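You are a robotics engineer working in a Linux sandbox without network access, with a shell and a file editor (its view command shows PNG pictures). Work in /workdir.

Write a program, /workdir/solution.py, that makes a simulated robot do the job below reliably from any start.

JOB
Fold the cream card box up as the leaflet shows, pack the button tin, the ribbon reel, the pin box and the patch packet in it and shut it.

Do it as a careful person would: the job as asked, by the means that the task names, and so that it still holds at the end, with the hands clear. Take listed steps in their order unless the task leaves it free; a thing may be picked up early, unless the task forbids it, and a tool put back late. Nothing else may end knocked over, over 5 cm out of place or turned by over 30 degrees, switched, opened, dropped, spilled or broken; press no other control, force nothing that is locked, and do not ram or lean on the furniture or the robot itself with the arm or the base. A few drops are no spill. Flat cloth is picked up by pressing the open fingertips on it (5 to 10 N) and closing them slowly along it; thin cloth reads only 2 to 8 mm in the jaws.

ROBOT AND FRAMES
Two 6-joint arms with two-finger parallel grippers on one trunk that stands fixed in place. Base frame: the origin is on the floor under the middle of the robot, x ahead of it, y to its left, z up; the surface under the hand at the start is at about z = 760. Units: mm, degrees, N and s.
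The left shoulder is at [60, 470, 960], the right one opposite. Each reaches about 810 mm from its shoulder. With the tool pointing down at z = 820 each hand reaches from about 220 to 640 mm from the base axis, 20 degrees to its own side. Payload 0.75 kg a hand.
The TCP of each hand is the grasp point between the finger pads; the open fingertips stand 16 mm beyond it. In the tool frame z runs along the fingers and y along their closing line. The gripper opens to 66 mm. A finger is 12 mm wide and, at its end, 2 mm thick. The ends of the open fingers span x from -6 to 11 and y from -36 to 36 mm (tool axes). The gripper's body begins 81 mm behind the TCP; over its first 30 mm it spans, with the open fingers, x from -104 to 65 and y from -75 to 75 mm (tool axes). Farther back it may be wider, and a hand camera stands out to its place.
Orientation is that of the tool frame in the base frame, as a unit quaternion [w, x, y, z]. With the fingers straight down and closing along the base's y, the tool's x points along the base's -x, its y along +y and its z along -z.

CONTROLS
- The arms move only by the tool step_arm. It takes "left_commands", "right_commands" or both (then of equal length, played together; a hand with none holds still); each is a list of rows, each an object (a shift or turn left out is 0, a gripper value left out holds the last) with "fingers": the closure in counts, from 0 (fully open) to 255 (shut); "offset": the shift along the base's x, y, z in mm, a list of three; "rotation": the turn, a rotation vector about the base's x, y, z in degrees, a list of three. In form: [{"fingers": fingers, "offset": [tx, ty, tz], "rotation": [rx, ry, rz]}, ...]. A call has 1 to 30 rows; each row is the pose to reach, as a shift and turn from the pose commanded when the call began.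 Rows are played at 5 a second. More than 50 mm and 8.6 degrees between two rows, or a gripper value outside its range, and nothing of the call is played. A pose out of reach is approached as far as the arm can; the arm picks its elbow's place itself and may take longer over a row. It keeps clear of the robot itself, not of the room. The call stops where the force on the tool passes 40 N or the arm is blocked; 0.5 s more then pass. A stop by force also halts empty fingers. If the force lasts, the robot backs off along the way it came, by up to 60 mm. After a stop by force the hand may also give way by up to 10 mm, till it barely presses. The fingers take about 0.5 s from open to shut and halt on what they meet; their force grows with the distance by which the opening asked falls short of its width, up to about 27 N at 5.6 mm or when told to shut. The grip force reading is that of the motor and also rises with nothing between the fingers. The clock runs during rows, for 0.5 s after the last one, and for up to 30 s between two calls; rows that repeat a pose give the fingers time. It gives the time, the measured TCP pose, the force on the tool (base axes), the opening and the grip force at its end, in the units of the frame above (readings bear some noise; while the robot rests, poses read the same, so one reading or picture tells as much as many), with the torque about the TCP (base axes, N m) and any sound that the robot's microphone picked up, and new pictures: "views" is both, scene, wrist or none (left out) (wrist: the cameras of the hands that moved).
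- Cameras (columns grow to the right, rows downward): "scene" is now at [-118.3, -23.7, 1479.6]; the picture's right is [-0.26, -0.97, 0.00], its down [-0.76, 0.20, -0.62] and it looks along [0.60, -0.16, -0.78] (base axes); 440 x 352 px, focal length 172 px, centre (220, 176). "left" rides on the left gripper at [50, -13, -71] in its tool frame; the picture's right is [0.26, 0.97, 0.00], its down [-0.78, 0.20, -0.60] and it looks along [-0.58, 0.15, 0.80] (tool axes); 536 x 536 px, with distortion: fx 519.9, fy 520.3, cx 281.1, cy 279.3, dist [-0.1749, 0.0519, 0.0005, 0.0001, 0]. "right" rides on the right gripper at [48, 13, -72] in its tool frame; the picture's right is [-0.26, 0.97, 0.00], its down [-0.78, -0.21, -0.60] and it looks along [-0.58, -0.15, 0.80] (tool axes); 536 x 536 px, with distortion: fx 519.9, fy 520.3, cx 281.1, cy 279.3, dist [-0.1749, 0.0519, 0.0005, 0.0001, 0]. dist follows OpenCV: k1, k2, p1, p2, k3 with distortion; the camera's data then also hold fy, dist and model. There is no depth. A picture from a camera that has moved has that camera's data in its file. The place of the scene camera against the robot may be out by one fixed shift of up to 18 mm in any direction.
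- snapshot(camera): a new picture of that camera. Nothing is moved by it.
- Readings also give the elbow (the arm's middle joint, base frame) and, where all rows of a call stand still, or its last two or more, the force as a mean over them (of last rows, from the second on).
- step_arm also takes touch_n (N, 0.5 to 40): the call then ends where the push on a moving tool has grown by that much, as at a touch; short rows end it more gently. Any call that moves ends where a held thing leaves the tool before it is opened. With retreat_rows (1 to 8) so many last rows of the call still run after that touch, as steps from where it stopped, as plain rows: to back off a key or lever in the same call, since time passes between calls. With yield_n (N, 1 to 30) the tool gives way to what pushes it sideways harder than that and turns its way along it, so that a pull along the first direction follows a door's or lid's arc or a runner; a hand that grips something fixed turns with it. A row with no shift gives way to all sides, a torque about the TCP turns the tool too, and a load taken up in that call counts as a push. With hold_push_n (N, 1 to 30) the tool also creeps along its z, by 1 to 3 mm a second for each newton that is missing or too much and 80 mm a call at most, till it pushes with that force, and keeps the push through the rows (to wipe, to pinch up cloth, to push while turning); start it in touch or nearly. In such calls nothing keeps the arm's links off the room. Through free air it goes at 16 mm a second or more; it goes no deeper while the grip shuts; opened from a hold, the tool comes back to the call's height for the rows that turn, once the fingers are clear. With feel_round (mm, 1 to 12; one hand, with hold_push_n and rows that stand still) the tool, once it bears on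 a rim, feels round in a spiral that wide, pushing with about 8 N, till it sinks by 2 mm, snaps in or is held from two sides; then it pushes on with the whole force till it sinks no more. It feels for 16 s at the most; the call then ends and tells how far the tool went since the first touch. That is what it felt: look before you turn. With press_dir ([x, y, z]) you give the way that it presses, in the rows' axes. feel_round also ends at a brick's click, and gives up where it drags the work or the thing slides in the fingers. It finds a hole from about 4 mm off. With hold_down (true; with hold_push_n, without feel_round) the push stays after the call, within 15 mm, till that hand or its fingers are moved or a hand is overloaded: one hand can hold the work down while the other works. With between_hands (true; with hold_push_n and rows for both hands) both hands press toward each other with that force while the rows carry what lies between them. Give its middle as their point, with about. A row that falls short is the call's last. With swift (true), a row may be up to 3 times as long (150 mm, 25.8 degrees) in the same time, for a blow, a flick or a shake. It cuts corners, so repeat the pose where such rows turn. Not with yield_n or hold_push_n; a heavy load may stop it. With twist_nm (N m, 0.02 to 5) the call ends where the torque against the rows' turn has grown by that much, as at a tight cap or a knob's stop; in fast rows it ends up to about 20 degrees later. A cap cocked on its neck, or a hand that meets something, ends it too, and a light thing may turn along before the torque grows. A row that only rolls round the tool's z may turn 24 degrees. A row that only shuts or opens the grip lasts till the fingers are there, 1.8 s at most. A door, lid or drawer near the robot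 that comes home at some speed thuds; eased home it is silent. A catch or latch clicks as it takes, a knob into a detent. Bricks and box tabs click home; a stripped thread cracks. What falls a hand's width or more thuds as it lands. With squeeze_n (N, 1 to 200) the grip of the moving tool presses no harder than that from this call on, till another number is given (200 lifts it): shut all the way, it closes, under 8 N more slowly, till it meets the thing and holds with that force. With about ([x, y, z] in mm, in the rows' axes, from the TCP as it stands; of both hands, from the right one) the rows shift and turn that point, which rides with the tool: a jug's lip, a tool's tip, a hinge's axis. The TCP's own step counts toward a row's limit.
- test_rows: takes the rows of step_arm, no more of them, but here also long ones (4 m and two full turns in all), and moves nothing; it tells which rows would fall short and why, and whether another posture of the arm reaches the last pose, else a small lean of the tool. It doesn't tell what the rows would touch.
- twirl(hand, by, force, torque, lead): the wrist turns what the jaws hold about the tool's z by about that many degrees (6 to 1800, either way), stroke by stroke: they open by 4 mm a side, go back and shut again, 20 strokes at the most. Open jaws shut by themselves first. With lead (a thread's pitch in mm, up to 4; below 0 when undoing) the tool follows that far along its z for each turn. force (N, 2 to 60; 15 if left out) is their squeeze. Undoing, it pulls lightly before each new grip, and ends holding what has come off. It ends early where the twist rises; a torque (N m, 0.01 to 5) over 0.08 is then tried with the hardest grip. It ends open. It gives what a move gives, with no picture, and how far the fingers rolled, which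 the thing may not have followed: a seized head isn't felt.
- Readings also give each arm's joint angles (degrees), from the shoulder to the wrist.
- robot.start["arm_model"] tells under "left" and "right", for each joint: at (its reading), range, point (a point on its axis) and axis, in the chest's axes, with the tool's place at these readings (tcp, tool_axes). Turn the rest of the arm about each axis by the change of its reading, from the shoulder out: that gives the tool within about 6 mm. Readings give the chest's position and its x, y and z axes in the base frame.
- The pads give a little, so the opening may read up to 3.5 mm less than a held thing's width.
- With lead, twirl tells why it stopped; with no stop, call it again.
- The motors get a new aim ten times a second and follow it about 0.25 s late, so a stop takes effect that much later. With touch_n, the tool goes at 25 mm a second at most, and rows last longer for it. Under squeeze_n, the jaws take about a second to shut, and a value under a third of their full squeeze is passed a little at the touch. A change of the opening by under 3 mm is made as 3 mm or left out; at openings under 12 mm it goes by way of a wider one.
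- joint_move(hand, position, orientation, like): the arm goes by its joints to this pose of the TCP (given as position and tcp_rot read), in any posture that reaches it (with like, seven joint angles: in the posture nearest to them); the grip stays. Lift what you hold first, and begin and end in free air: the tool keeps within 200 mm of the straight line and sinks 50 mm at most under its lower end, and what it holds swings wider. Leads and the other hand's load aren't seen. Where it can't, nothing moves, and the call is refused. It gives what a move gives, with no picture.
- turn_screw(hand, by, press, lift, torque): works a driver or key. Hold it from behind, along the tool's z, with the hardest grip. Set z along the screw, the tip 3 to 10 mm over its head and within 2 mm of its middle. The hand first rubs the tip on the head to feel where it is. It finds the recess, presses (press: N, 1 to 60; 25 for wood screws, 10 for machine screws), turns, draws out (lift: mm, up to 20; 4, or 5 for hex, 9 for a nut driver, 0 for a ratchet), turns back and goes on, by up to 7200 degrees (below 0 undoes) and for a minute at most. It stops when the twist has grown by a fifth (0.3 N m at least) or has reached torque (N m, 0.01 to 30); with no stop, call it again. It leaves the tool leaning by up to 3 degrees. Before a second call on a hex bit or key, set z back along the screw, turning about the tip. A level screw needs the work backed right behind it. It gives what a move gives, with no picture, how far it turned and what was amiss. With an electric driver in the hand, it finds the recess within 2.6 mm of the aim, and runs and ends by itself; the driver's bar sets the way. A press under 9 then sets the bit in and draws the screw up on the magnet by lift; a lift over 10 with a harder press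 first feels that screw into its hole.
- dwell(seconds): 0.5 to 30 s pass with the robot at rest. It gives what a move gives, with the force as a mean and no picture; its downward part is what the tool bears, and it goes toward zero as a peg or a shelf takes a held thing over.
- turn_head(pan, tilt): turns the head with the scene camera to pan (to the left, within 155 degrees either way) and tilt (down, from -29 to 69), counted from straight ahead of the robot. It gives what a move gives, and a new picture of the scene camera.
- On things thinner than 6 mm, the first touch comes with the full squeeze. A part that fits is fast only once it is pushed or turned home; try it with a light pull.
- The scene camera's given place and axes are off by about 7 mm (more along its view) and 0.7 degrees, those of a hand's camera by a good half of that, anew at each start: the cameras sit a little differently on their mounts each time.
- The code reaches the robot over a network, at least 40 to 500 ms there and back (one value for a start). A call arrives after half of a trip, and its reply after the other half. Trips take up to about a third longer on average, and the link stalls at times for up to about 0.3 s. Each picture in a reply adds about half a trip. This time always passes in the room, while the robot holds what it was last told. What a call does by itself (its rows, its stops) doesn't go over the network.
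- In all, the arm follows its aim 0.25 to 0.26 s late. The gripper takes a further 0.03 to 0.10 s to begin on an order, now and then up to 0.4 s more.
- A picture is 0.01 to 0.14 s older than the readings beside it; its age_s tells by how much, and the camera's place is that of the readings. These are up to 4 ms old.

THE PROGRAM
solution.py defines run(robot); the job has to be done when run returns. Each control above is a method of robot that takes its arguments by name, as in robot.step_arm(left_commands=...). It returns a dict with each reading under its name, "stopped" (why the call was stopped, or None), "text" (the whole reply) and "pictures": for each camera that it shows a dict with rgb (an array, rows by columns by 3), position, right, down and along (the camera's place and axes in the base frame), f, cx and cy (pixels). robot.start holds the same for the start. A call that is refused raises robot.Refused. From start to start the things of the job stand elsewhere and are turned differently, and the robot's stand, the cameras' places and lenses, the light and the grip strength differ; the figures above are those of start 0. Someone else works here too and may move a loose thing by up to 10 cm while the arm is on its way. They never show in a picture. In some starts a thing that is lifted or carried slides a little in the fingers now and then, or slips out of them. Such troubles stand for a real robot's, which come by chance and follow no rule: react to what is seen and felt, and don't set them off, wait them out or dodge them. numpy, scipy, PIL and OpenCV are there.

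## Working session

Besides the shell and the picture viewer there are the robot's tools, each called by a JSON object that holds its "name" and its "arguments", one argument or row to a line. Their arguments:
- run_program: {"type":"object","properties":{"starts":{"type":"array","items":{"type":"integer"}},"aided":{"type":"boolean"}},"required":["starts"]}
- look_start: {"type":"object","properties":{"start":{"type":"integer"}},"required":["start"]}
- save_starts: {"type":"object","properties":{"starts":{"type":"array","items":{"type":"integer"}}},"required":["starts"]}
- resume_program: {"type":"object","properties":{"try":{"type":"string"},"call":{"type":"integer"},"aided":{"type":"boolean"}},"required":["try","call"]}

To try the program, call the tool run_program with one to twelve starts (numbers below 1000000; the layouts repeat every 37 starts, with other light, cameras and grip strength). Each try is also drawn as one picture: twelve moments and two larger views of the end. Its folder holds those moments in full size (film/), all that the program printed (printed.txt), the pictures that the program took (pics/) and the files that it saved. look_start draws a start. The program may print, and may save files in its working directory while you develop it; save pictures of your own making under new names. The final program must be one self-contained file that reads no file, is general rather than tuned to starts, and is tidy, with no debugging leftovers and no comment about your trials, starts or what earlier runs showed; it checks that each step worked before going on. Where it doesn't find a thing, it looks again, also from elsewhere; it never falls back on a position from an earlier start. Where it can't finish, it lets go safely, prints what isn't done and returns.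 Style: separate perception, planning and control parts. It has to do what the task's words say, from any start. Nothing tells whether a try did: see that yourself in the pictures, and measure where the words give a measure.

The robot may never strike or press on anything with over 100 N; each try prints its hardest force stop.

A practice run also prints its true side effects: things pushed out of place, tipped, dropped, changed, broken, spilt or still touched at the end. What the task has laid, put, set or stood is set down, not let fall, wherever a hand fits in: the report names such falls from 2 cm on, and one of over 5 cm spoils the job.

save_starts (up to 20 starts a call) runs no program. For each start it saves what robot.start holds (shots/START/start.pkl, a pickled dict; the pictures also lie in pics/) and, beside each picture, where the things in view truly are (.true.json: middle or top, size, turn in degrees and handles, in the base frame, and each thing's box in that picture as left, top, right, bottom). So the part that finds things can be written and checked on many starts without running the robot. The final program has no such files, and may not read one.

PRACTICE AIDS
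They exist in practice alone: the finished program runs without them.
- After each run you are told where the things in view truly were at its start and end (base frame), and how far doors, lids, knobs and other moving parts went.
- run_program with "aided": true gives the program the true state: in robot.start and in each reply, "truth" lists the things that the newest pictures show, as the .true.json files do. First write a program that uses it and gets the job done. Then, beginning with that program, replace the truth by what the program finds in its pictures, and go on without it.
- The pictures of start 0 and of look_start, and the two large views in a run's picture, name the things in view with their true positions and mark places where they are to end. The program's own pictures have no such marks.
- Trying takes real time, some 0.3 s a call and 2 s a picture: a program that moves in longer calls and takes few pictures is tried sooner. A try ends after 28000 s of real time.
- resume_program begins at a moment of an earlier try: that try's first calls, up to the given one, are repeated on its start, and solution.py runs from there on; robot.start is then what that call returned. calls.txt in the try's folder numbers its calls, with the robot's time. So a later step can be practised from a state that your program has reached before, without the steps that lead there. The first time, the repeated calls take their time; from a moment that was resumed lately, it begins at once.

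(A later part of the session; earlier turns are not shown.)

{"name": "run_program", "arguments": {
  "starts": [19],
  "aided": true
}}

```text
start 19: the program ran to its end; ended at 105 s after 66 calls; force stops 0; side effects: none; picture: runs/023_start19/film.png
truly, at the start (base frame, mm): cream card box middle [395.0, -300.0, 761.0], turned 180.0 degrees; button tin middle [425.0, 136.0, 774.0], turned -106.0 degrees; cream card box inside top [395.0, -302.0, 763.0], turned 180.0 degrees; ribbon reel middle [319.0, 77.0, 774.0], turned -106.0 degrees; pin box middle [402.0, 53.0, 773.0], turned -106.0 degrees; patch packet middle [342.0, 160.0, 774.0], turned -106.0 degrees; cream card box left side middle [517.0, -300.0, 761.0], turned to -0.0 degrees (shut 90.0, open 0.0); cream card box front wall middle [395.0, -183.0, 761.0], turned to -0.0 degrees (shut 90.0, open 0.0); cream card box back wall middle [395.0, -418.0, 761.0], turned to -0.0 degrees (shut 90.0, open 0.0); cream card box left front ear middle [517.0, -183.0, 761.0], turned to -0.0 degrees (shut 90.0, open 0.0); cream card box wall top middle [395.0, -154.0, 761.0], turned to 0.0 degrees (shut 90.0, open 0.0); cream card box left back ear middle [517.0, -417.0, 761.0], turned to 0.0 degrees (shut 90.0, open 0.0); cream card box right side middle [273.0, -300.0, 761.0], turned to 0.0 degrees (shut 90.0, open 0.0); leaflet middle [673.0, -370.0, 893.0], turned -97.0 degrees; cream card box inner wall middle [395.0, -126.0, 761.0], turned to 0.0 degrees (shut 90.0, open 0.0); wooden tray middle [372.0, 107.0, 766.0], turned -106.0 degrees
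truly, at the end (base frame, mm): cream card box middle [408.0, -299.0, 762.0], turned -177.0 degrees; button tin middle [425.0, 136.0, 774.0], turned -106.0 degrees; cream card box inside top [408.0, -300.0, 763.0], turned -177.0 degrees; ribbon reel middle [319.0, 77.0, 774.0], turned -106.0 degrees; pin box middle [402.0, 53.0, 773.0], turned -106.0 degrees; patch packet middle [342.0, 160.0, 774.0], turned -106.0 degrees; cream card box right lid wing middle [327.0, -536.0, 781.0], turned to 83.1 degrees (shut 90.0, open 0.0); cream card box lid middle [421.0, -528.0, 761.0], turned to 0.0 degrees (shut 90.0, open 0.0); cream card box inner wall middle [397.0, -124.0, 762.0], turned to -0.0 degrees (shut 90.0, open 0.0); cream card box right back ear middle [293.0, -422.0, 762.0], turned to 0.1 degrees (shut 90.0, open 0.0); cream card box wall top middle [399.0, -153.0, 762.0], turned to -0.0 degrees (shut 90.0, open 0.0); cream card box right front ear middle [279.0, -189.0, 762.0], turned to 0.4 degrees (shut 90.0, open 0.0); cream card box back wall middle [415.0, -416.0, 762.0], turned to -0.0 degrees (shut 90.0, open 0.0); cream card box lid flap middle [428.0, -635.0, 762.0], turned to 0.1 degrees (shut 90.0, open 0.0); cream card box front wall middle [401.0, -182.0, 762.0], turned to 0.0 degrees (shut 90.0, open 0.0); wooden tray middle [372.0, 107.0, 766.0], turned -106.0 degrees
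truly, parts that move: cream card box left side turns from 90 (shut) to 0 (open) degrees: -0 at the start, -0 to -0 on the way, -0 at the end; cream card box front wall turns from 90 (shut) to 0 (open) degrees: -0 at the start, -0 to 0.2 on the way, 0 at the end; cream card box back wall turns from 90 (shut) to 0 (open) degrees: -0 at the start, -0.1 to -0 on the way, -0 at the end; cream card box left front ear turns from 90 (shut) to 0 (open) degrees: -0 at the start, -0 to -0 on the way, -0 at the end; cream card box wall top turns from 90 (shut) to 0 (open) degrees: 0 at the start, 0 to 0 on the way, -0 at the end; cream card box left back ear turns from 90 (shut) to 0 (open) degrees: 0 at the start, 0 to 0 on the way, 0 at the end; cream card box right side turns from 90 (shut) to 0 (open) degrees: 0 at the start, 0 to 0 on the way, 0 at the end; cream card box inner wall turns from 90 (shut) to 0 (open) degrees: 0 at the start, 0 to 0 on the way, -0 at the end
```

```bash
cd /workdir; cat $(ls -d runs/* | tail -1)/log.txt
```

```text
--- wing-
sync 0.8999999999999995 [-0.8 -0.1 -1.9]
push [-83.5 -229.8 0.9] [-139.6 -229.4 -1.2] F [1.7 -1.2 16.7] g56.2/0.0 (-4.8 3.4 0.3|0.1 -0.2 0.5) 
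sq [-84.9 -229.7 0.8] [-135.8 -229.4 -1.1] F [2.0 -0.9 13.0] g50.9/6.6 (-5.9 3.3 0.3|0.1 -0.2 0.4) 
a15 [-85.1 -229.9 0.9] [-133.0 -229.6 14.1] F [-6.3 0.9 21.6] g49.7/6.5 (-5.9 3.3 0.3|0.1 -0.1 0.4) wing-=21.2
a30 [-92.4 -229.4 3.0] [-113.8 -229.4 15.5] F [-0.6 -0.3 0.8] g24.7/0.0 (-7.1 2.8 0.2|0.1 -0.2 -0.1) wing-=7.5
p [-80.2 -230.5 73.7] [-142.8 -230.4 73.7] F [3.2 -0.7 -0.8] g62.6/0.1 (0.4 3.3 0.2|0.1 -0.1 0.9) wing-=7.5
--- wing-
push [-82.8 -230.4 0.6] [-139.7 -229.9 -1.5] F [1.3 -1.2 16.4] g56.9/0.6 (-4.8 3.5 0.3|0.1 -0.2 0.5) wing-=7.5
sq [-83.9 -230.2 0.7] [-135.4 -229.9 -1.5] F [3.6 -2.1 13.8] g51.5/5.9 (-5.9 3.6 0.3|0.1 -0.2 0.4) wing-=7.5
a15 [-84.3 -230.2 0.9] [-132.2 -230.0 14.2] F [-4.0 1.0 19.8] g49.7/8.9 (-5.9 3.6 0.3|0.1 -0.1 0.4) wing-=29.4
a30 [-84.5 -230.2 1.3] [-125.4 -230.1 25.3] F [-5.6 1.5 24.5] g47.5/8.6 (-5.9 3.6 0.3|0.1 -0.1 0.4) wing-=47.7
back [-83.6 -230.7 1.3] [-145.8 -230.8 -0.7] F [2.5 -1.0 -1.8] g62.3/0.1 (-5.0 3.6 0.2|0.1 -0.1 0.7) wing-=20.1
p [-83.6 -230.7 1.3] [-145.8 -230.8 -0.7] F [2.5 -1.0 -1.8] g62.3/0.1 (-5.0 3.6 0.2|0.1 -0.1 0.7) wing-=20.1
sq [-87.8 -230.1 0.8] [-130.6 -229.9 -1.0] F [-3.2 0.0 12.3] g42.8/8.7 (-5.5 3.5 0.3|0.1 -0.1 0.6) wing-=20.5
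r30 [-99.0 -229.9 5.4] [-128.2 -229.9 6.9] F [-1.6 0.8 5.5] g29.2/10.3 (-5.4 3.6 0.3|0.1 -0.1 0.6) wing-=31.9
r55 [-103.5 -229.7 16.3] [-119.9 -229.8 20.4] F [-3.0 -0.7 3.1] g16.9/15.7 (-6.1 3.6 0.3|0.1 -0.1 0.4) wing-=57.0
r90 [-92.3 -230.1 26.6] [-96.7 -230.1 29.0] F [-1.4 1.0 1.3] g5.0/17.2 (-9.4 2.4 0.5|-0.0 0.0 -0.1) wing-=102.3
r130 [-72.9 -230.2 20.3] [-74.3 -230.2 21.8] F [-3.8 0.4 0.6] g2.0/33.0 (-4.0 2.6 0.6|-0.0 0.3 0.1) wing-=134.0
ret [-95.3 -230.9 30.5] [-97.1 -230.9 30.3] F [2.2 -1.2 -1.1] g1.8/32.7 (-5.3 2.6 1.9|-0.3 0.5 0.3) wing-=82.5
up [-89.4 -231.9 101.0] [-113.0 -231.7 98.4] F [0.0 -0.3 -1.0] g23.8/0.0 (-4.9 2.6 0.3|0.0 0.2 0.5) wing-=68.6
CHECKPOINT half 72.2
push [-62.0 -229.5 0.8] [-127.9 -229.6 3.1] F [-0.5 0.1 14.0] g65.9/0.1 (-4.8 3.5 0.2|0.1 -0.1 0.5) wing-=68.6
c105 [-64.7 -230.0 1.7] [-88.9 -230.0 24.9] F [-5.6 1.2 18.5] g33.5/0.0 (-5.7 3.3 0.2|0.1 0.0 0.2) wing-=114.5
c135 [-65.6 -230.1 1.3] [-80.3 -230.1 17.8] F [-8.0 0.6 17.9] g22.1/0.1 (-5.7 3.3 0.2|0.1 0.0 0.2) wing-=132.5
c150 [-62.2 -230.1 2.0] [-74.3 -230.1 13.4] F [-0.1 0.0 8.7] g16.7/0.0 (-4.5 3.4 0.3|0.1 -0.3 0.7) wing-=143.0
c160 [-62.1 -229.9 1.8] [-73.2 -229.9 9.8] F [0.0 0.1 10.9] g13.7/0.0 (-4.5 3.4 0.3|0.1 -0.3 0.7) wing-=153.1
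step [-20.9 -230.0 8.2] [-76.3 -230.0 6.4] F [1.5 -1.0 -1.4] g55.4/1.1 (0.8 6.3 0.2|0.1 0.0 3.5) wing-=88.2
f6 [-21.9 -229.7 3.8] [-77.2 -229.7 2.0] F [-0.4 -0.8 0.9] g55.3/0.0 (1.8 6.2 0.1|0.1 0.0 3.5) wing-=83.2
f3 [-20.6 -229.7 1.6] [-75.9 -229.8 -0.4] F [0.4 0.3 1.7] g55.3/0.4 (1.8 6.2 0.1|0.1 0.0 3.5) wing-=83.2
flat [-20.8 -229.9 0.6] [-76.1 -229.7 -1.6] F [0.7 -0.4 18.9] g55.4/0.9 (1.8 6.2 0.2|0.1 0.0 3.5) wing-=83.1
up [-45.9 -230.1 74.5] [-112.0 -230.2 74.6] F [-0.1 0.1 -3.6] g66.1/0.1 (2.8 6.1 0.3|0.1 -0.1 3.4) wing-=83.1
CHECKPOINT side 105.2
```

```bash
cd /workdir; ls; ls dev; wc -l dev/*.py; cat dev/b.sh; cat dev/core.py
```

```text
__pycache__
dev
pics
runs
shots
solution.py
start0
v
006_start19.pkl
006_start21.pkl
an1.py
an2.py
b.sh
cache_395_300_1001.pkl
cal1.py
cal2.py
ck
control.py
core.py
devtools.py
e1.py
e2.py
e3.py
e4.py
e5.py
e6.py
e7.py
e8.py
e9.py
fing.py
fold.py
hinges.py
m.py
r.py
rect0.py
rect1.py
resume.txt
t1.py
t2.py
vision.py
vt.py
   13 dev/an1.py
   16 dev/an2.py
   14 dev/cal1.py
   48 dev/cal2.py
  131 dev/control.py
   49 dev/core.py
   79 dev/devtools.py
   24 dev/e1.py
   33 dev/e2.py
   32 dev/e3.py
   19 dev/e4.py
   15 dev/e5.py
   14 dev/e6.py
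   18 dev/e7.py
   16 dev/e8.py
    4 dev/e9.py
   21 dev/fing.py
   66 dev/fold.py
   15 dev/hinges.py
   15 dev/m.py
    7 dev/r.py
   16 dev/rect0.py
   35 dev/rect1.py
   17 dev/t1.py
   19 dev/t2.py
  130 dev/vision.py
   21 dev/vt.py
  887 total
#!/bin/bash
cd /workdir; cat dev/core.py dev/devtools.py dev/vision.py dev/control.py "$@" > solution.py; python3 -m py_compile solution.py
import re
import numpy as np, cv2
from scipy.spatial.transform import Rotation as Rot
np.set_printoptions(precision=1,suppress=True,linewidth=200)
def rot(axis,deg):
    a=np.eye(3)['xyz'.index(axis)] if isinstance(axis,str) else np.asarray(axis,float)/np.linalg.norm(axis)
    return Rot.from_rotvec(a*np.radians(deg)).as_matrix()
def pose(R=None,p=(0,0,0)):
    T=np.eye(4)
    if R is not None: T[:3,:3]=R
    T[:3,3]=p; return T
def inv(T): return pose(T[:3,:3].T,-T[:3,:3].T@T[:3,3])
def apply(T,P): return np.asarray(P,float)@T[:3,:3].T+T[:3,3]
def rotvec(R): return Rot.from_matrix(R).as_rotvec(degrees=True)
def from_rotvec(v): return Rot.from_rotvec(np.asarray(v,float),degrees=True).as_matrix()
def turn_about(axis,point,deg):
    R=rot(axis,deg); p=np.asarray(point,float); return pose(R,p-R@p)
def blend(A,B,t):
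    return pose(from_rotvec(t*rotvec(B[:3,:3]@A[:3,:3].T))@A[:3,:3],A[:3,3]+t*(B[:3,3]-A[:3,3]))
def unit(v): v=np.asarray(v,float); return v/np.linalg.norm(v)
DOWN=np.diag([-1.,1,-1])
SH={'left':np.array([60,470,960.]),'right':np.array([60,-470,960.])}
LIM=np.array([[-175,175],[-104,70],[2,178],[-175,175],[-105,126],[-175,175]],float)
def joints_of(reply,h):
    q=np.array(reply[h+'_joint angles'],float)[[0,1,3,4,5,6]]
    return q*([-1,1,1,-1,1,-1] if h=='left' else 1)
def fk(h,q,frames=False):
    T=pose(None,SH[h]); F=[]
    for ax,a,off in zip('zyyzyz',q,([0,0,0],[59.5,0,300],[0,0,200],[0,0,100],[0,0,104.8],[0,0,95.1])):
        T=T@pose(rot(ax,a)); F.append(T); T=T@pose(None,off)
    return (T,F) if frames else T
def ik(h,T):
    w=T[:3,3]-199.9*T[:3,2]-SH[h]; r=np.hypot(w[0],w[1]); d=np.linalg.norm(w); L1=np.hypot(59.5,300); L2=300; b=np.degrees(np.arctan2(59.5,300))
    c=(d*d-L1*L1-L2*L2)/(2*L1*L2)
    if abs(c)>1: return None
    e=np.arccos(c); q1=np.degrees(np.arctan2(w[1],w[0]))
    q2=np.degrees(np.arctan2(r,w[2])-np.arctan2(L2*np.sin(e),L1+L2*np.cos(e)))-b; q3=np.degrees(e)+b
    M=(rot('z',q1)@rot('y',q2+q3)).T@T[:3,:3]
    q5=np.degrees(np.arccos(np.clip(M[2,2],-1,1))); q4=np.degrees(np.arctan2(M[1,2],M[0,2])); q6=np.degrees(np.arctan2(M[2,1],-M[2,0]))
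    return np.array([q1,q2,q3,q4,q5,q6])
CAM={'right':(np.array([48.6,13.3,-73.4]),np.array([[-0.2565,0.9665,0],[-0.776,-0.206,-0.596],[-0.576,-0.153,0.803]]).T),
     'left':(np.array([48.8,-13.2,-72.4]),np.array([[0.2565,0.9665,0],[-0.776,0.206,-0.596],[-0.576,0.153,0.803]]).T)}
def ortho(R):
    u,_,vt=np.linalg.svd(R); return u@vt
CAMT={h:pose(ortho(R),p) for h,(p,R) in CAM.items()}
def look_pose(h,eye,target,down):
    z=unit(np.subtract(target,eye)); x=unit(np.cross(down,z)); return pose(np.array([x,np.cross(z,x),z]).T,eye)@inv(CAMT[h])
def tcp_of(reply,h):
    q=reply[h+'_tcp_rot']; return pose(Rot.from_quat([q[1],q[2],q[3],q[0]]).as_matrix(),reply[h+'_position'])
```

```bash
cd /workdir; cat dev/vision.py; cat dev/devtools.py
```

```text
from scipy.optimize import least_squares
THICK=3.0
def mirror(P): return [(-x,y) for x,y in P][::-1]
def both(P): return list(P)+mirror(P)
SIDE=[(96.5,-88.4),(147.3,-88.4),(147.3,88.4),(96.5,88.4)]
EAR_F=[(99.6,88.4),(145.6,88.4),(145.6,127.5),(135.4,148),(99.6,148)]
EAR_B=[(99.6,-146),(135.4,-146),(145.6,-126.7),(145.6,-88.4),(99.6,-88.4)]
WING=[(91.5,-309.4),(135.1,-291.8),(135,-195.4),(127.5,-180),(118.5,-166),(109,-156),(100,-150),(91.5,-148.5)]
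# name: parent, point on the crease, direction away from the parent, outline
PANELS={'base':(None,None,None,both([(96.5,-91.5),(96.5,91.5)])),
 'side+':('base',(96.5,0),(1,0),SIDE),'side-':('base',(-96.5,0),(-1,0),mirror(SIDE)),
 'fear+':('side+',(122,88.4),(0,1),EAR_F),'fear-':('side-',(-122,88.4),(0,1),mirror(EAR_F)),
 'bear+':('side+',(122,-88.4),(0,-1),EAR_B),'bear-':('side-',(-122,-88.4),(0,-1),mirror(EAR_B)),
 'front':('base',(0,91.5),(0,1),both([(97.5,91.5),(97.5,142.6)])),
 'top':('front',(0,142.6),(0,1),both([(94,142.6),(94,149.3)])),
 'inner':('top',(0,149.3),(0,1),both([(94,149.3),(91.6,198.4),(71,198.4),(69,201.3),(38,201.3),(36,198.4)])),
 'back':('base',(0,-91.5),(0,-1),both([(96.5,-142.7),(96.5,-91.5)])),
 'lid':('back',(0,-142.7),(0,-1),both([(92.9,-316),(92.9,-142.7)])),
 'wing+':('lid',(91.5,-230),(1,0),WING),'wing-':('lid',(-91.5,-230),(-1,0),mirror(WING)),
 'flap':('lid',(0,-316),(0,-1),both([(75.1,-358.6),(87.5,-316)]))}
NAMES=list(PANELS); HINGES=NAMES[1:]
SLOTS=[[(35,82.6),(35,87),(71.2,87),(71.2,82.6)]]; SLOTS.append(mirror(SLOTS[0]))
def frames(ang):
    F={'base':np.eye(4)}
    for n in HINGES:
        par,p,d,_=PANELS[n]
        F[n]=F[par]@turn_about((d[1],-d[0],0),(p[0],p[1],THICK/2),ang.get(n,0.))
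    return F
def inside(poly,x,y):
    res=np.zeros(np.shape(x),bool)
    for (x0,y0),(x1,y1) in zip(poly,poly[1:]+poly[:1]):
        if y0!=y1: res^=((y0>y)!=(y1>y))&(x<x0+(y-y0)*(x1-x0)/(y1-y0))
    return res
def outline_samples(step=5.):
    rows=[]
    for k,n in enumerate(NAMES):
        for poly in [PANELS[n][3]]+(SLOTS if n=='base' else []):
            for a,b in zip(poly,poly[1:]+poly[:1]):
                a,b=np.array(a,float),np.array(b,float); L=np.linalg.norm(b-a)
                if L<4: continue
                t=(b-a)/L; nrm=np.array([t[1],-t[0]]); m=max(1,int(L/step))
                for s in (np.arange(m)+.5)/m:
                    p=a+s*(b-a); q=p+0.5*nrm
                    joined=any(inside(PANELS[o][3],*q) for o in NAMES if o!=n and (PANELS[o][0]==n or PANELS[n][0]==o))
                    near=any(inside(PANELS[o][3],*(p+4.2*nrm)) for o in NAMES if o!=n) or poly is not PANELS[n][3]
                    rows.append((k,*p,*nrm,joined,near))
    return np.array(rows,float)
EDGE=outline_samples()
class View:
    def __init__(s,pic,hand=None,gap=66.,mount=None):
        s.f=np.array([pic['f'],pic.get('fy',pic['f'])]); s.c=np.array([pic['cx'],pic['cy']]); s.dist=np.array(pic.get('dist',np.zeros(5)))
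        s.T=pose(ortho(np.array([pic['right'],pic['down'],pic['along']],float).T),pic['position'])
        s.rgb=np.ascontiguousarray(pic['rgb']); s.h,s.w=s.rgb.shape[:2]; s.hand=hand; s.gap=gap
        s.lum=np.log(s.rgb.astype(np.float32)@np.float32([.35,.45,.2])+12)
        s.free=np.zeros((s.h,s.w),np.uint8); s.free[3:-3,3:-3]=1
        if hand:
            for sg in (1,-1):
                P=apply(inv(CAMT[hand] if mount is None else mount),finger_points(sg,gap)); P=P[P[:,2]>3]
                uv=np.clip(s.pix(P),-3000,3000)
                m=np.zeros_like(s.free); cv2.fillConvexPoly(m,cv2.convexHull(uv.astype(np.int32)),1)
                s.free[cv2.dilate(m,np.ones((61,61) if mount is None else (15,15),np.uint8))>0]=0
        s._g={}
    def pix(s,X):
        z=np.maximum(X[...,2],1.); x=X[...,0]/z; y=X[...,1]/z; k1,k2,p1,p2,k3=s.dist
        r2=np.minimum(x*x+y*y,1.2); k=1+k1*r2+k2*r2*r2
        return np.stack([x*k+2*p1*x*y+p2*(r2+2*x*x),y*k+p1*(r2+2*y*y)+2*p2*x*y],-1)*s.f+s.c
    def rays(s,uv):
        K=np.array([[s.f[0],0,s.c[0]],[0,s.f[1],s.c[1]],[0,0,1]])
        n=cv2.undistortPoints(np.asarray(uv,float).reshape(-1,1,2),K,s.dist.astype(float)).reshape(-1,2)
        return np.c_[n,np.ones(len(n))]
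    def ok(s,uv):
        u=np.clip(np.rint(uv[...,0]),0,s.w-1).astype(int); v=np.clip(np.rint(uv[...,1]),0,s.h-1).astype(int)
        return s.free[v,u]>0
    def grad(s,sig):
        if sig not in s._g:
            b=cv2.GaussianBlur(s.lum,(0,0),sig)
            s._g[sig]=np.dstack([cv2.Sobel(b,cv2.CV_32F,1,0),cv2.Sobel(b,cv2.CV_32F,0,1)])*(sig*2.5/8)
        return s._g[sig]
    def slope(s,uv,n,sig):
        uv=uv.astype(np.float32); g=cv2.remap(s.grad(sig),uv[...,0],uv[...,1],cv2.INTER_LINEAR)
        return (g*n).sum(-1)
def finger_points(sg,gap):
    return np.array([(x,sg*(gap/2+y),16.7-h) for h in np.linspace(0,62,12)
                     for x,y in ((-2-.41*h,.12*h),(7.8+.41*h,.12*h),(7.8+.25*h,1.3+.43*h),(-2-.25*h,1.3+.43*h))])
def flat_edges():
    E=EDGE[EDGE[:,5]==0]
    return np.c_[E[:,1:3],np.full(len(E),THICK)],np.c_[E[:,3:5],np.zeros(len(E))],E[:,6]>0
def image_edges(view,C,P,N):
    """C: box -> camera.  Pixels of the edge points, and outward normals in the picture."""
    X=apply(C,P); uv=view.pix(X); t=view.pix(X+np.cross([0,0,1.],N)@C[:3,:3].T)-uv; o=view.pix(X+N@C[:3,:3].T)-uv
    n=np.c_[t[:,1],-t[:,0]]; n/=np.linalg.norm(n,axis=1,keepdims=True)+1e-9
    n*=np.sign((n*o).sum(1))[:,None]
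    return uv,n,view.ok(uv)&(X[:,2]>30)
def search_flat(view,B,reach,turn,step,sig):
    """Best shift and turn of the flat blank on the table, about the guess B (box -> base)."""
    P,N,near=flat_edges(); P,N=P[~near][::2],N[~near][::2]; best=(-1e9,None); W=inv(view.T)
    g=np.arange(-reach,reach+.1,step); D=np.stack(np.meshgrid(g,g,[0.]),-1).reshape(-1,3)
    for a in np.arange(-turn,turn+.1,step/3.):
        Ba=B@turn_about('z',(0,-60,0),a); C=W@Ba; _,n,_=image_edges(view,C,P,N)
        uv=view.pix(apply(C,P)[None]+(D@W[:3,:3].T)[:,None])
        sc=(np.clip(-view.slope(uv,n,sig),-.1,.25)*view.ok(uv)).sum(1); k=sc.argmax()
        if sc[k]>best[0]: best=(sc[k],pose(None,D[k])@Ba)
    return best[1],best[0]
def match(view,uv,n,reach,sig=1.0):
    d=np.arange(-reach,reach+.01,.5); s=-view.slope(uv[:,None]+d[None,:,None]*n[:,None],n[:,None],sig)
    w=np.clip(s,0,None)**.5*np.exp(-.5*(d/(.8*reach))**2); w[:,1:-1]*=(s[:,1:-1]>=s[:,:-2])&(s[:,1:-1]>s[:,2:]); w[:,[0,-1]]=0
    k=np.clip(w.argmax(1),1,len(d)-2); i=np.arange(len(k)); a,b,c=s[i,k-1],s[i,k],s[i,k+1]
    off=d[k]+.25*(a-c)/np.minimum(a-2*b+c,-1e-6)
    return off,np.where(w[i,k]>0,b,0)
def twist(x,about): 
    R=from_rotvec(x[:3]); return pose(R,about-R@about+x[3:6])
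def fit_flat(view,C,prior=(3.,15.)):
    P,N,near=flat_edges(); C0=C; x=np.zeros(6); about=np.array([0,0,90.])
    for reach in (10,6,4,2.5,2):
        uv,n,ok=image_edges(view,twist(x,about)@C0,P,N)
        if reach>5: ok&=~near
        off,st=match(view,uv,n,reach); good=ok&(st>.04)
        if good.sum()<10: return None
        tgt=(uv+off[:,None]*n)[good]; Pg=P[good]; ng=n[good]
        def res(x): return np.r_[((view.pix(apply(twist(x,about)@C0,Pg))-tgt)*ng).sum(1),.2*x[:3]/prior[0],.2*x[3:]/prior[1]]
        sol=least_squares(res,x,loss='cauchy',f_scale=reach/4); x=sol.x
    r=sol.fun[:-6]; cov=np.linalg.inv(sol.jac.T@sol.jac)
    return twist(x,about)@C0,dict(n=int(ok.sum()),inl=int((abs(r)<1).sum()),rms=float(np.sqrt(np.mean(np.minimum(r*r,1)))),sd=np.sqrt(np.diag(cov)))
def draw(view,C,ang={},gamma=.6):
    im=(255*(view.rgb/255.)**gamma).astype(np.uint8).copy(); F=frames(ang)
    for k,nm in enumerate(NAMES):
        E=EDGE[EDGE[:,0]==k]; X=apply(C@F[nm],np.c_[E[:,1:3],np.full(len(E),THICK)]); uv=view.pix(X)
        for p,o,z in zip(uv,view.ok(uv),X[:,2]):
            if z>20 and abs(p).max()<2000: cv2.circle(im,tuple(int(v*16) for v in p),14,(255,0,0) if o else (0,0,255),-1,cv2.LINE_AA,4)
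    return im
import pickle,os
LOG=open('log.txt','w'); TRACE=[]; NS=[0]
def log(*a): print(*a,file=LOG,flush=True)
def snap(im,tag):
    NS[0]+=1; cv2.imwrite('d%03d_%s.jpg'%(NS[0],tag),im[:,:,::-1],[1,92])
def trace(h):
    r=h.reply; TRACE.append(dict(h=h.name,cmd=h.cmd,M=tcp_of(r,h.name),F=r[h.name+'_wrist_force'],mom=r[h.name+'_moment'],t=r['time_s']))
SHORT={'left side':'side+','right side':'side-','left front ear':'fear+','right front ear':'fear-','left back ear':'bear+','right back ear':'bear-','front wall':'front','wall top':'top','inner wall':'inner','back wall':'back','lid':'lid','left lid wing':'wing+','right lid wing':'wing-','lid flap':'flap'}
def truth(r):
    out={}
    for t in r.get('truth',[]):
        n=t['name'].replace('cream card box ','')
        if n in SHORT: out[SHORT[n]]=t['now']
        if n=='cream card box': out['box']=(t['centre'],round((t['yaw'])%360-180,1),t['tilt'])
    return out
def true_box(robot):
    b=[t for t in robot.start['truth'] if t['name']=='cream card box'][0]
    return pose(rot('z',b['yaw']-180),[*b['centre'][:2],760])
def report(h,tag,B,cams=('left',)):
    T=truth(h.reply)
    for c in cams:
        r=h.robot.snapshot(camera=c); T.update(truth(r)); snap((255*(r['pictures'][c]['rgb']/255.)**.6).astype(np.uint8),tag+'_'+c)
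    log(tag,'tip',apply(inv(B)@h.now(),TIP),'aim',apply(inv(B)@h.aim,TIP),'F',h.force(),'gap',h.opening(),'grip',h.reply[h.name+'_grasp_force'],{k:v for k,v in T.items() if v!=0})
def save(name,obj): pickle.dump(obj,open(name+'.pkl','wb'))
def cached_cal(R,robot):
    B=true_box(robot); key='/workdir/dev/cache_%d_%d_%d.pkl'%(B[0,3],-B[1,3],robot.start['right_position'][2])
    if os.path.exists(key):
        R.cal,B=pickle.load(open(key,'rb')); R.calibrated=True; return B
    B=calibrate(R,B)
    try: pickle.dump((R.cal,B),open(key,'wb'))
    except OSError as e: log('no cache',e); save('cal',(R.cal,B))
    return B
import glob
def checkpoint(robot,tag,**state):
    t=robot.dwell(seconds=.5)['time_s']; out={}
    for k,v in state.items():
        out[k]=('hand',{a:b for a,b in v.__dict__.items() if a not in ('robot','shot','reply')}) if type(v).__name__=='Hand' else ('val',v)
    pickle.dump((tag,t,out),open('ck_%s.pkl'%tag,'wb')); log('CHECKPOINT',tag,t)
def restore(robot):
    t=robot.start['time_s']; f=open('/workdir/dev/resume.txt').read().strip(); tag,t0,out=pickle.load(open(f,'rb')); log('RESUME',tag,t0,t); st={}
    for k,(kind,v) in out.items():
        if kind=='hand': h=Hand(robot,v['name']); h.__dict__.update(v); st[k]=h
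        else: st[k]=v
    return st
CEN={'side-':(-122.1,0),'side+':(122.1,0),'front':(0,117.2),'fear-':(-122,117.5),'fear+':(122,117.5),'top':(0,146.1),'inner':(0,174.4),'back':(0,-117.4),'bear-':(-122,-116.8),'bear+':(122,-116.8),'lid':(0,-229.5)}
PIV={'side-':(-96.5,0),'side+':(96.5,0),'front':(0,91.5),'fear-':(-122.8,88.3),'fear+':(122.8,88.3),'top':(0,142.6),'inner':(0,149.3),'back':(0,-91.5),'bear-':(-122.8,-88.4),'bear+':(122.8,-88.4),'lid':(0,-142.7),'wing-':(-91.4,-229.5),'wing+':(91.4,-229.5),'flap':(0,-316)}
ANG={}
def true_state(r):
    """Box pose from the truth of a reply (also updates ANG)."""
    items=[]; B0=None
    for t in r.get('truth',[]):
        n=SHORT.get(t['name'].replace('cream card box ',''))
        if n: ANG[n]=t['now']; items.append((n,t))
        if t['name']=='cream card box': B0=pose(rot('z',t['yaw']-180),[*t['centre'][:2],760]); items.append(('base',t))
    if B0 is None:
        if len(items)<2: return None
        B0=ANG['B']
    F=frames(ANG); P=[]; Q=[]; seen={n for n,_ in items}|{'base'}
    def chain(n): return n=='base' or (n in seen and chain(PANELS[n][0]))
    for n,t in items:
        if n=='base': P.append([0,0,1.5]); Q.append(t['centre']); continue
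        if chain(PANELS[n][0]): P.append(apply(F[n],[*PIV[n],1.5])); Q.append(t['pivot'])
        if n in CEN and chain(n): P.append(apply(F[n],[*CEN[n],1.5])); Q.append(t['centre'])
    P=np.array(P); Q=np.array(Q,float)
    x=least_squares(lambda x:np.r_[(apply(B0@twist(x,np.zeros(3)),P)-Q).ravel(),x[:3]*.1],np.zeros(6)).x
    ANG['B']=B0@twist(x,np.zeros(3)); return ANG['B']
def brief(B):
    if B is None: return '-'
    r=rotvec(B[:3,:3]); return '(%.1f %.1f %.1f|%.1f %.1f %.1f)'%(*B[:3,3],*r)
def where(robot,cams=('scene',)):
    r=None
    for c in cams: r=robot.snapshot(camera=c)
    T=true_state(r); return flat_pose(flat_params(T))
def rep(h,tag,B,cams=(),keys=None):
    r=h.reply
    for c in cams:
        r=h.robot.snapshot(camera=c); snap((255*(r['pictures'][c]['rgb']/255.)**.6).astype(np.uint8),tag+'_'+c)
    T=true_state(r); C=inv(B)@h.now(); g=h.opening(); f=lambda v:'['+' '.join('%.1f'%x for x in v)+']'
    log(tag,f(apply(C,TIP-[0,g/2,0])),f(apply(C,TIP+[0,g/2,0])),'F',f(h.force()),'g%.1f/%.1f'%(g,h.reply[h.name+'_grasp_force']),brief(None if T is None else inv(B)@T),' '.join('%s=%.1f'%(k,v) for k,v in ANG.items() if k!='B' and abs(v)>.3 and (keys is None or k in keys)))
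```

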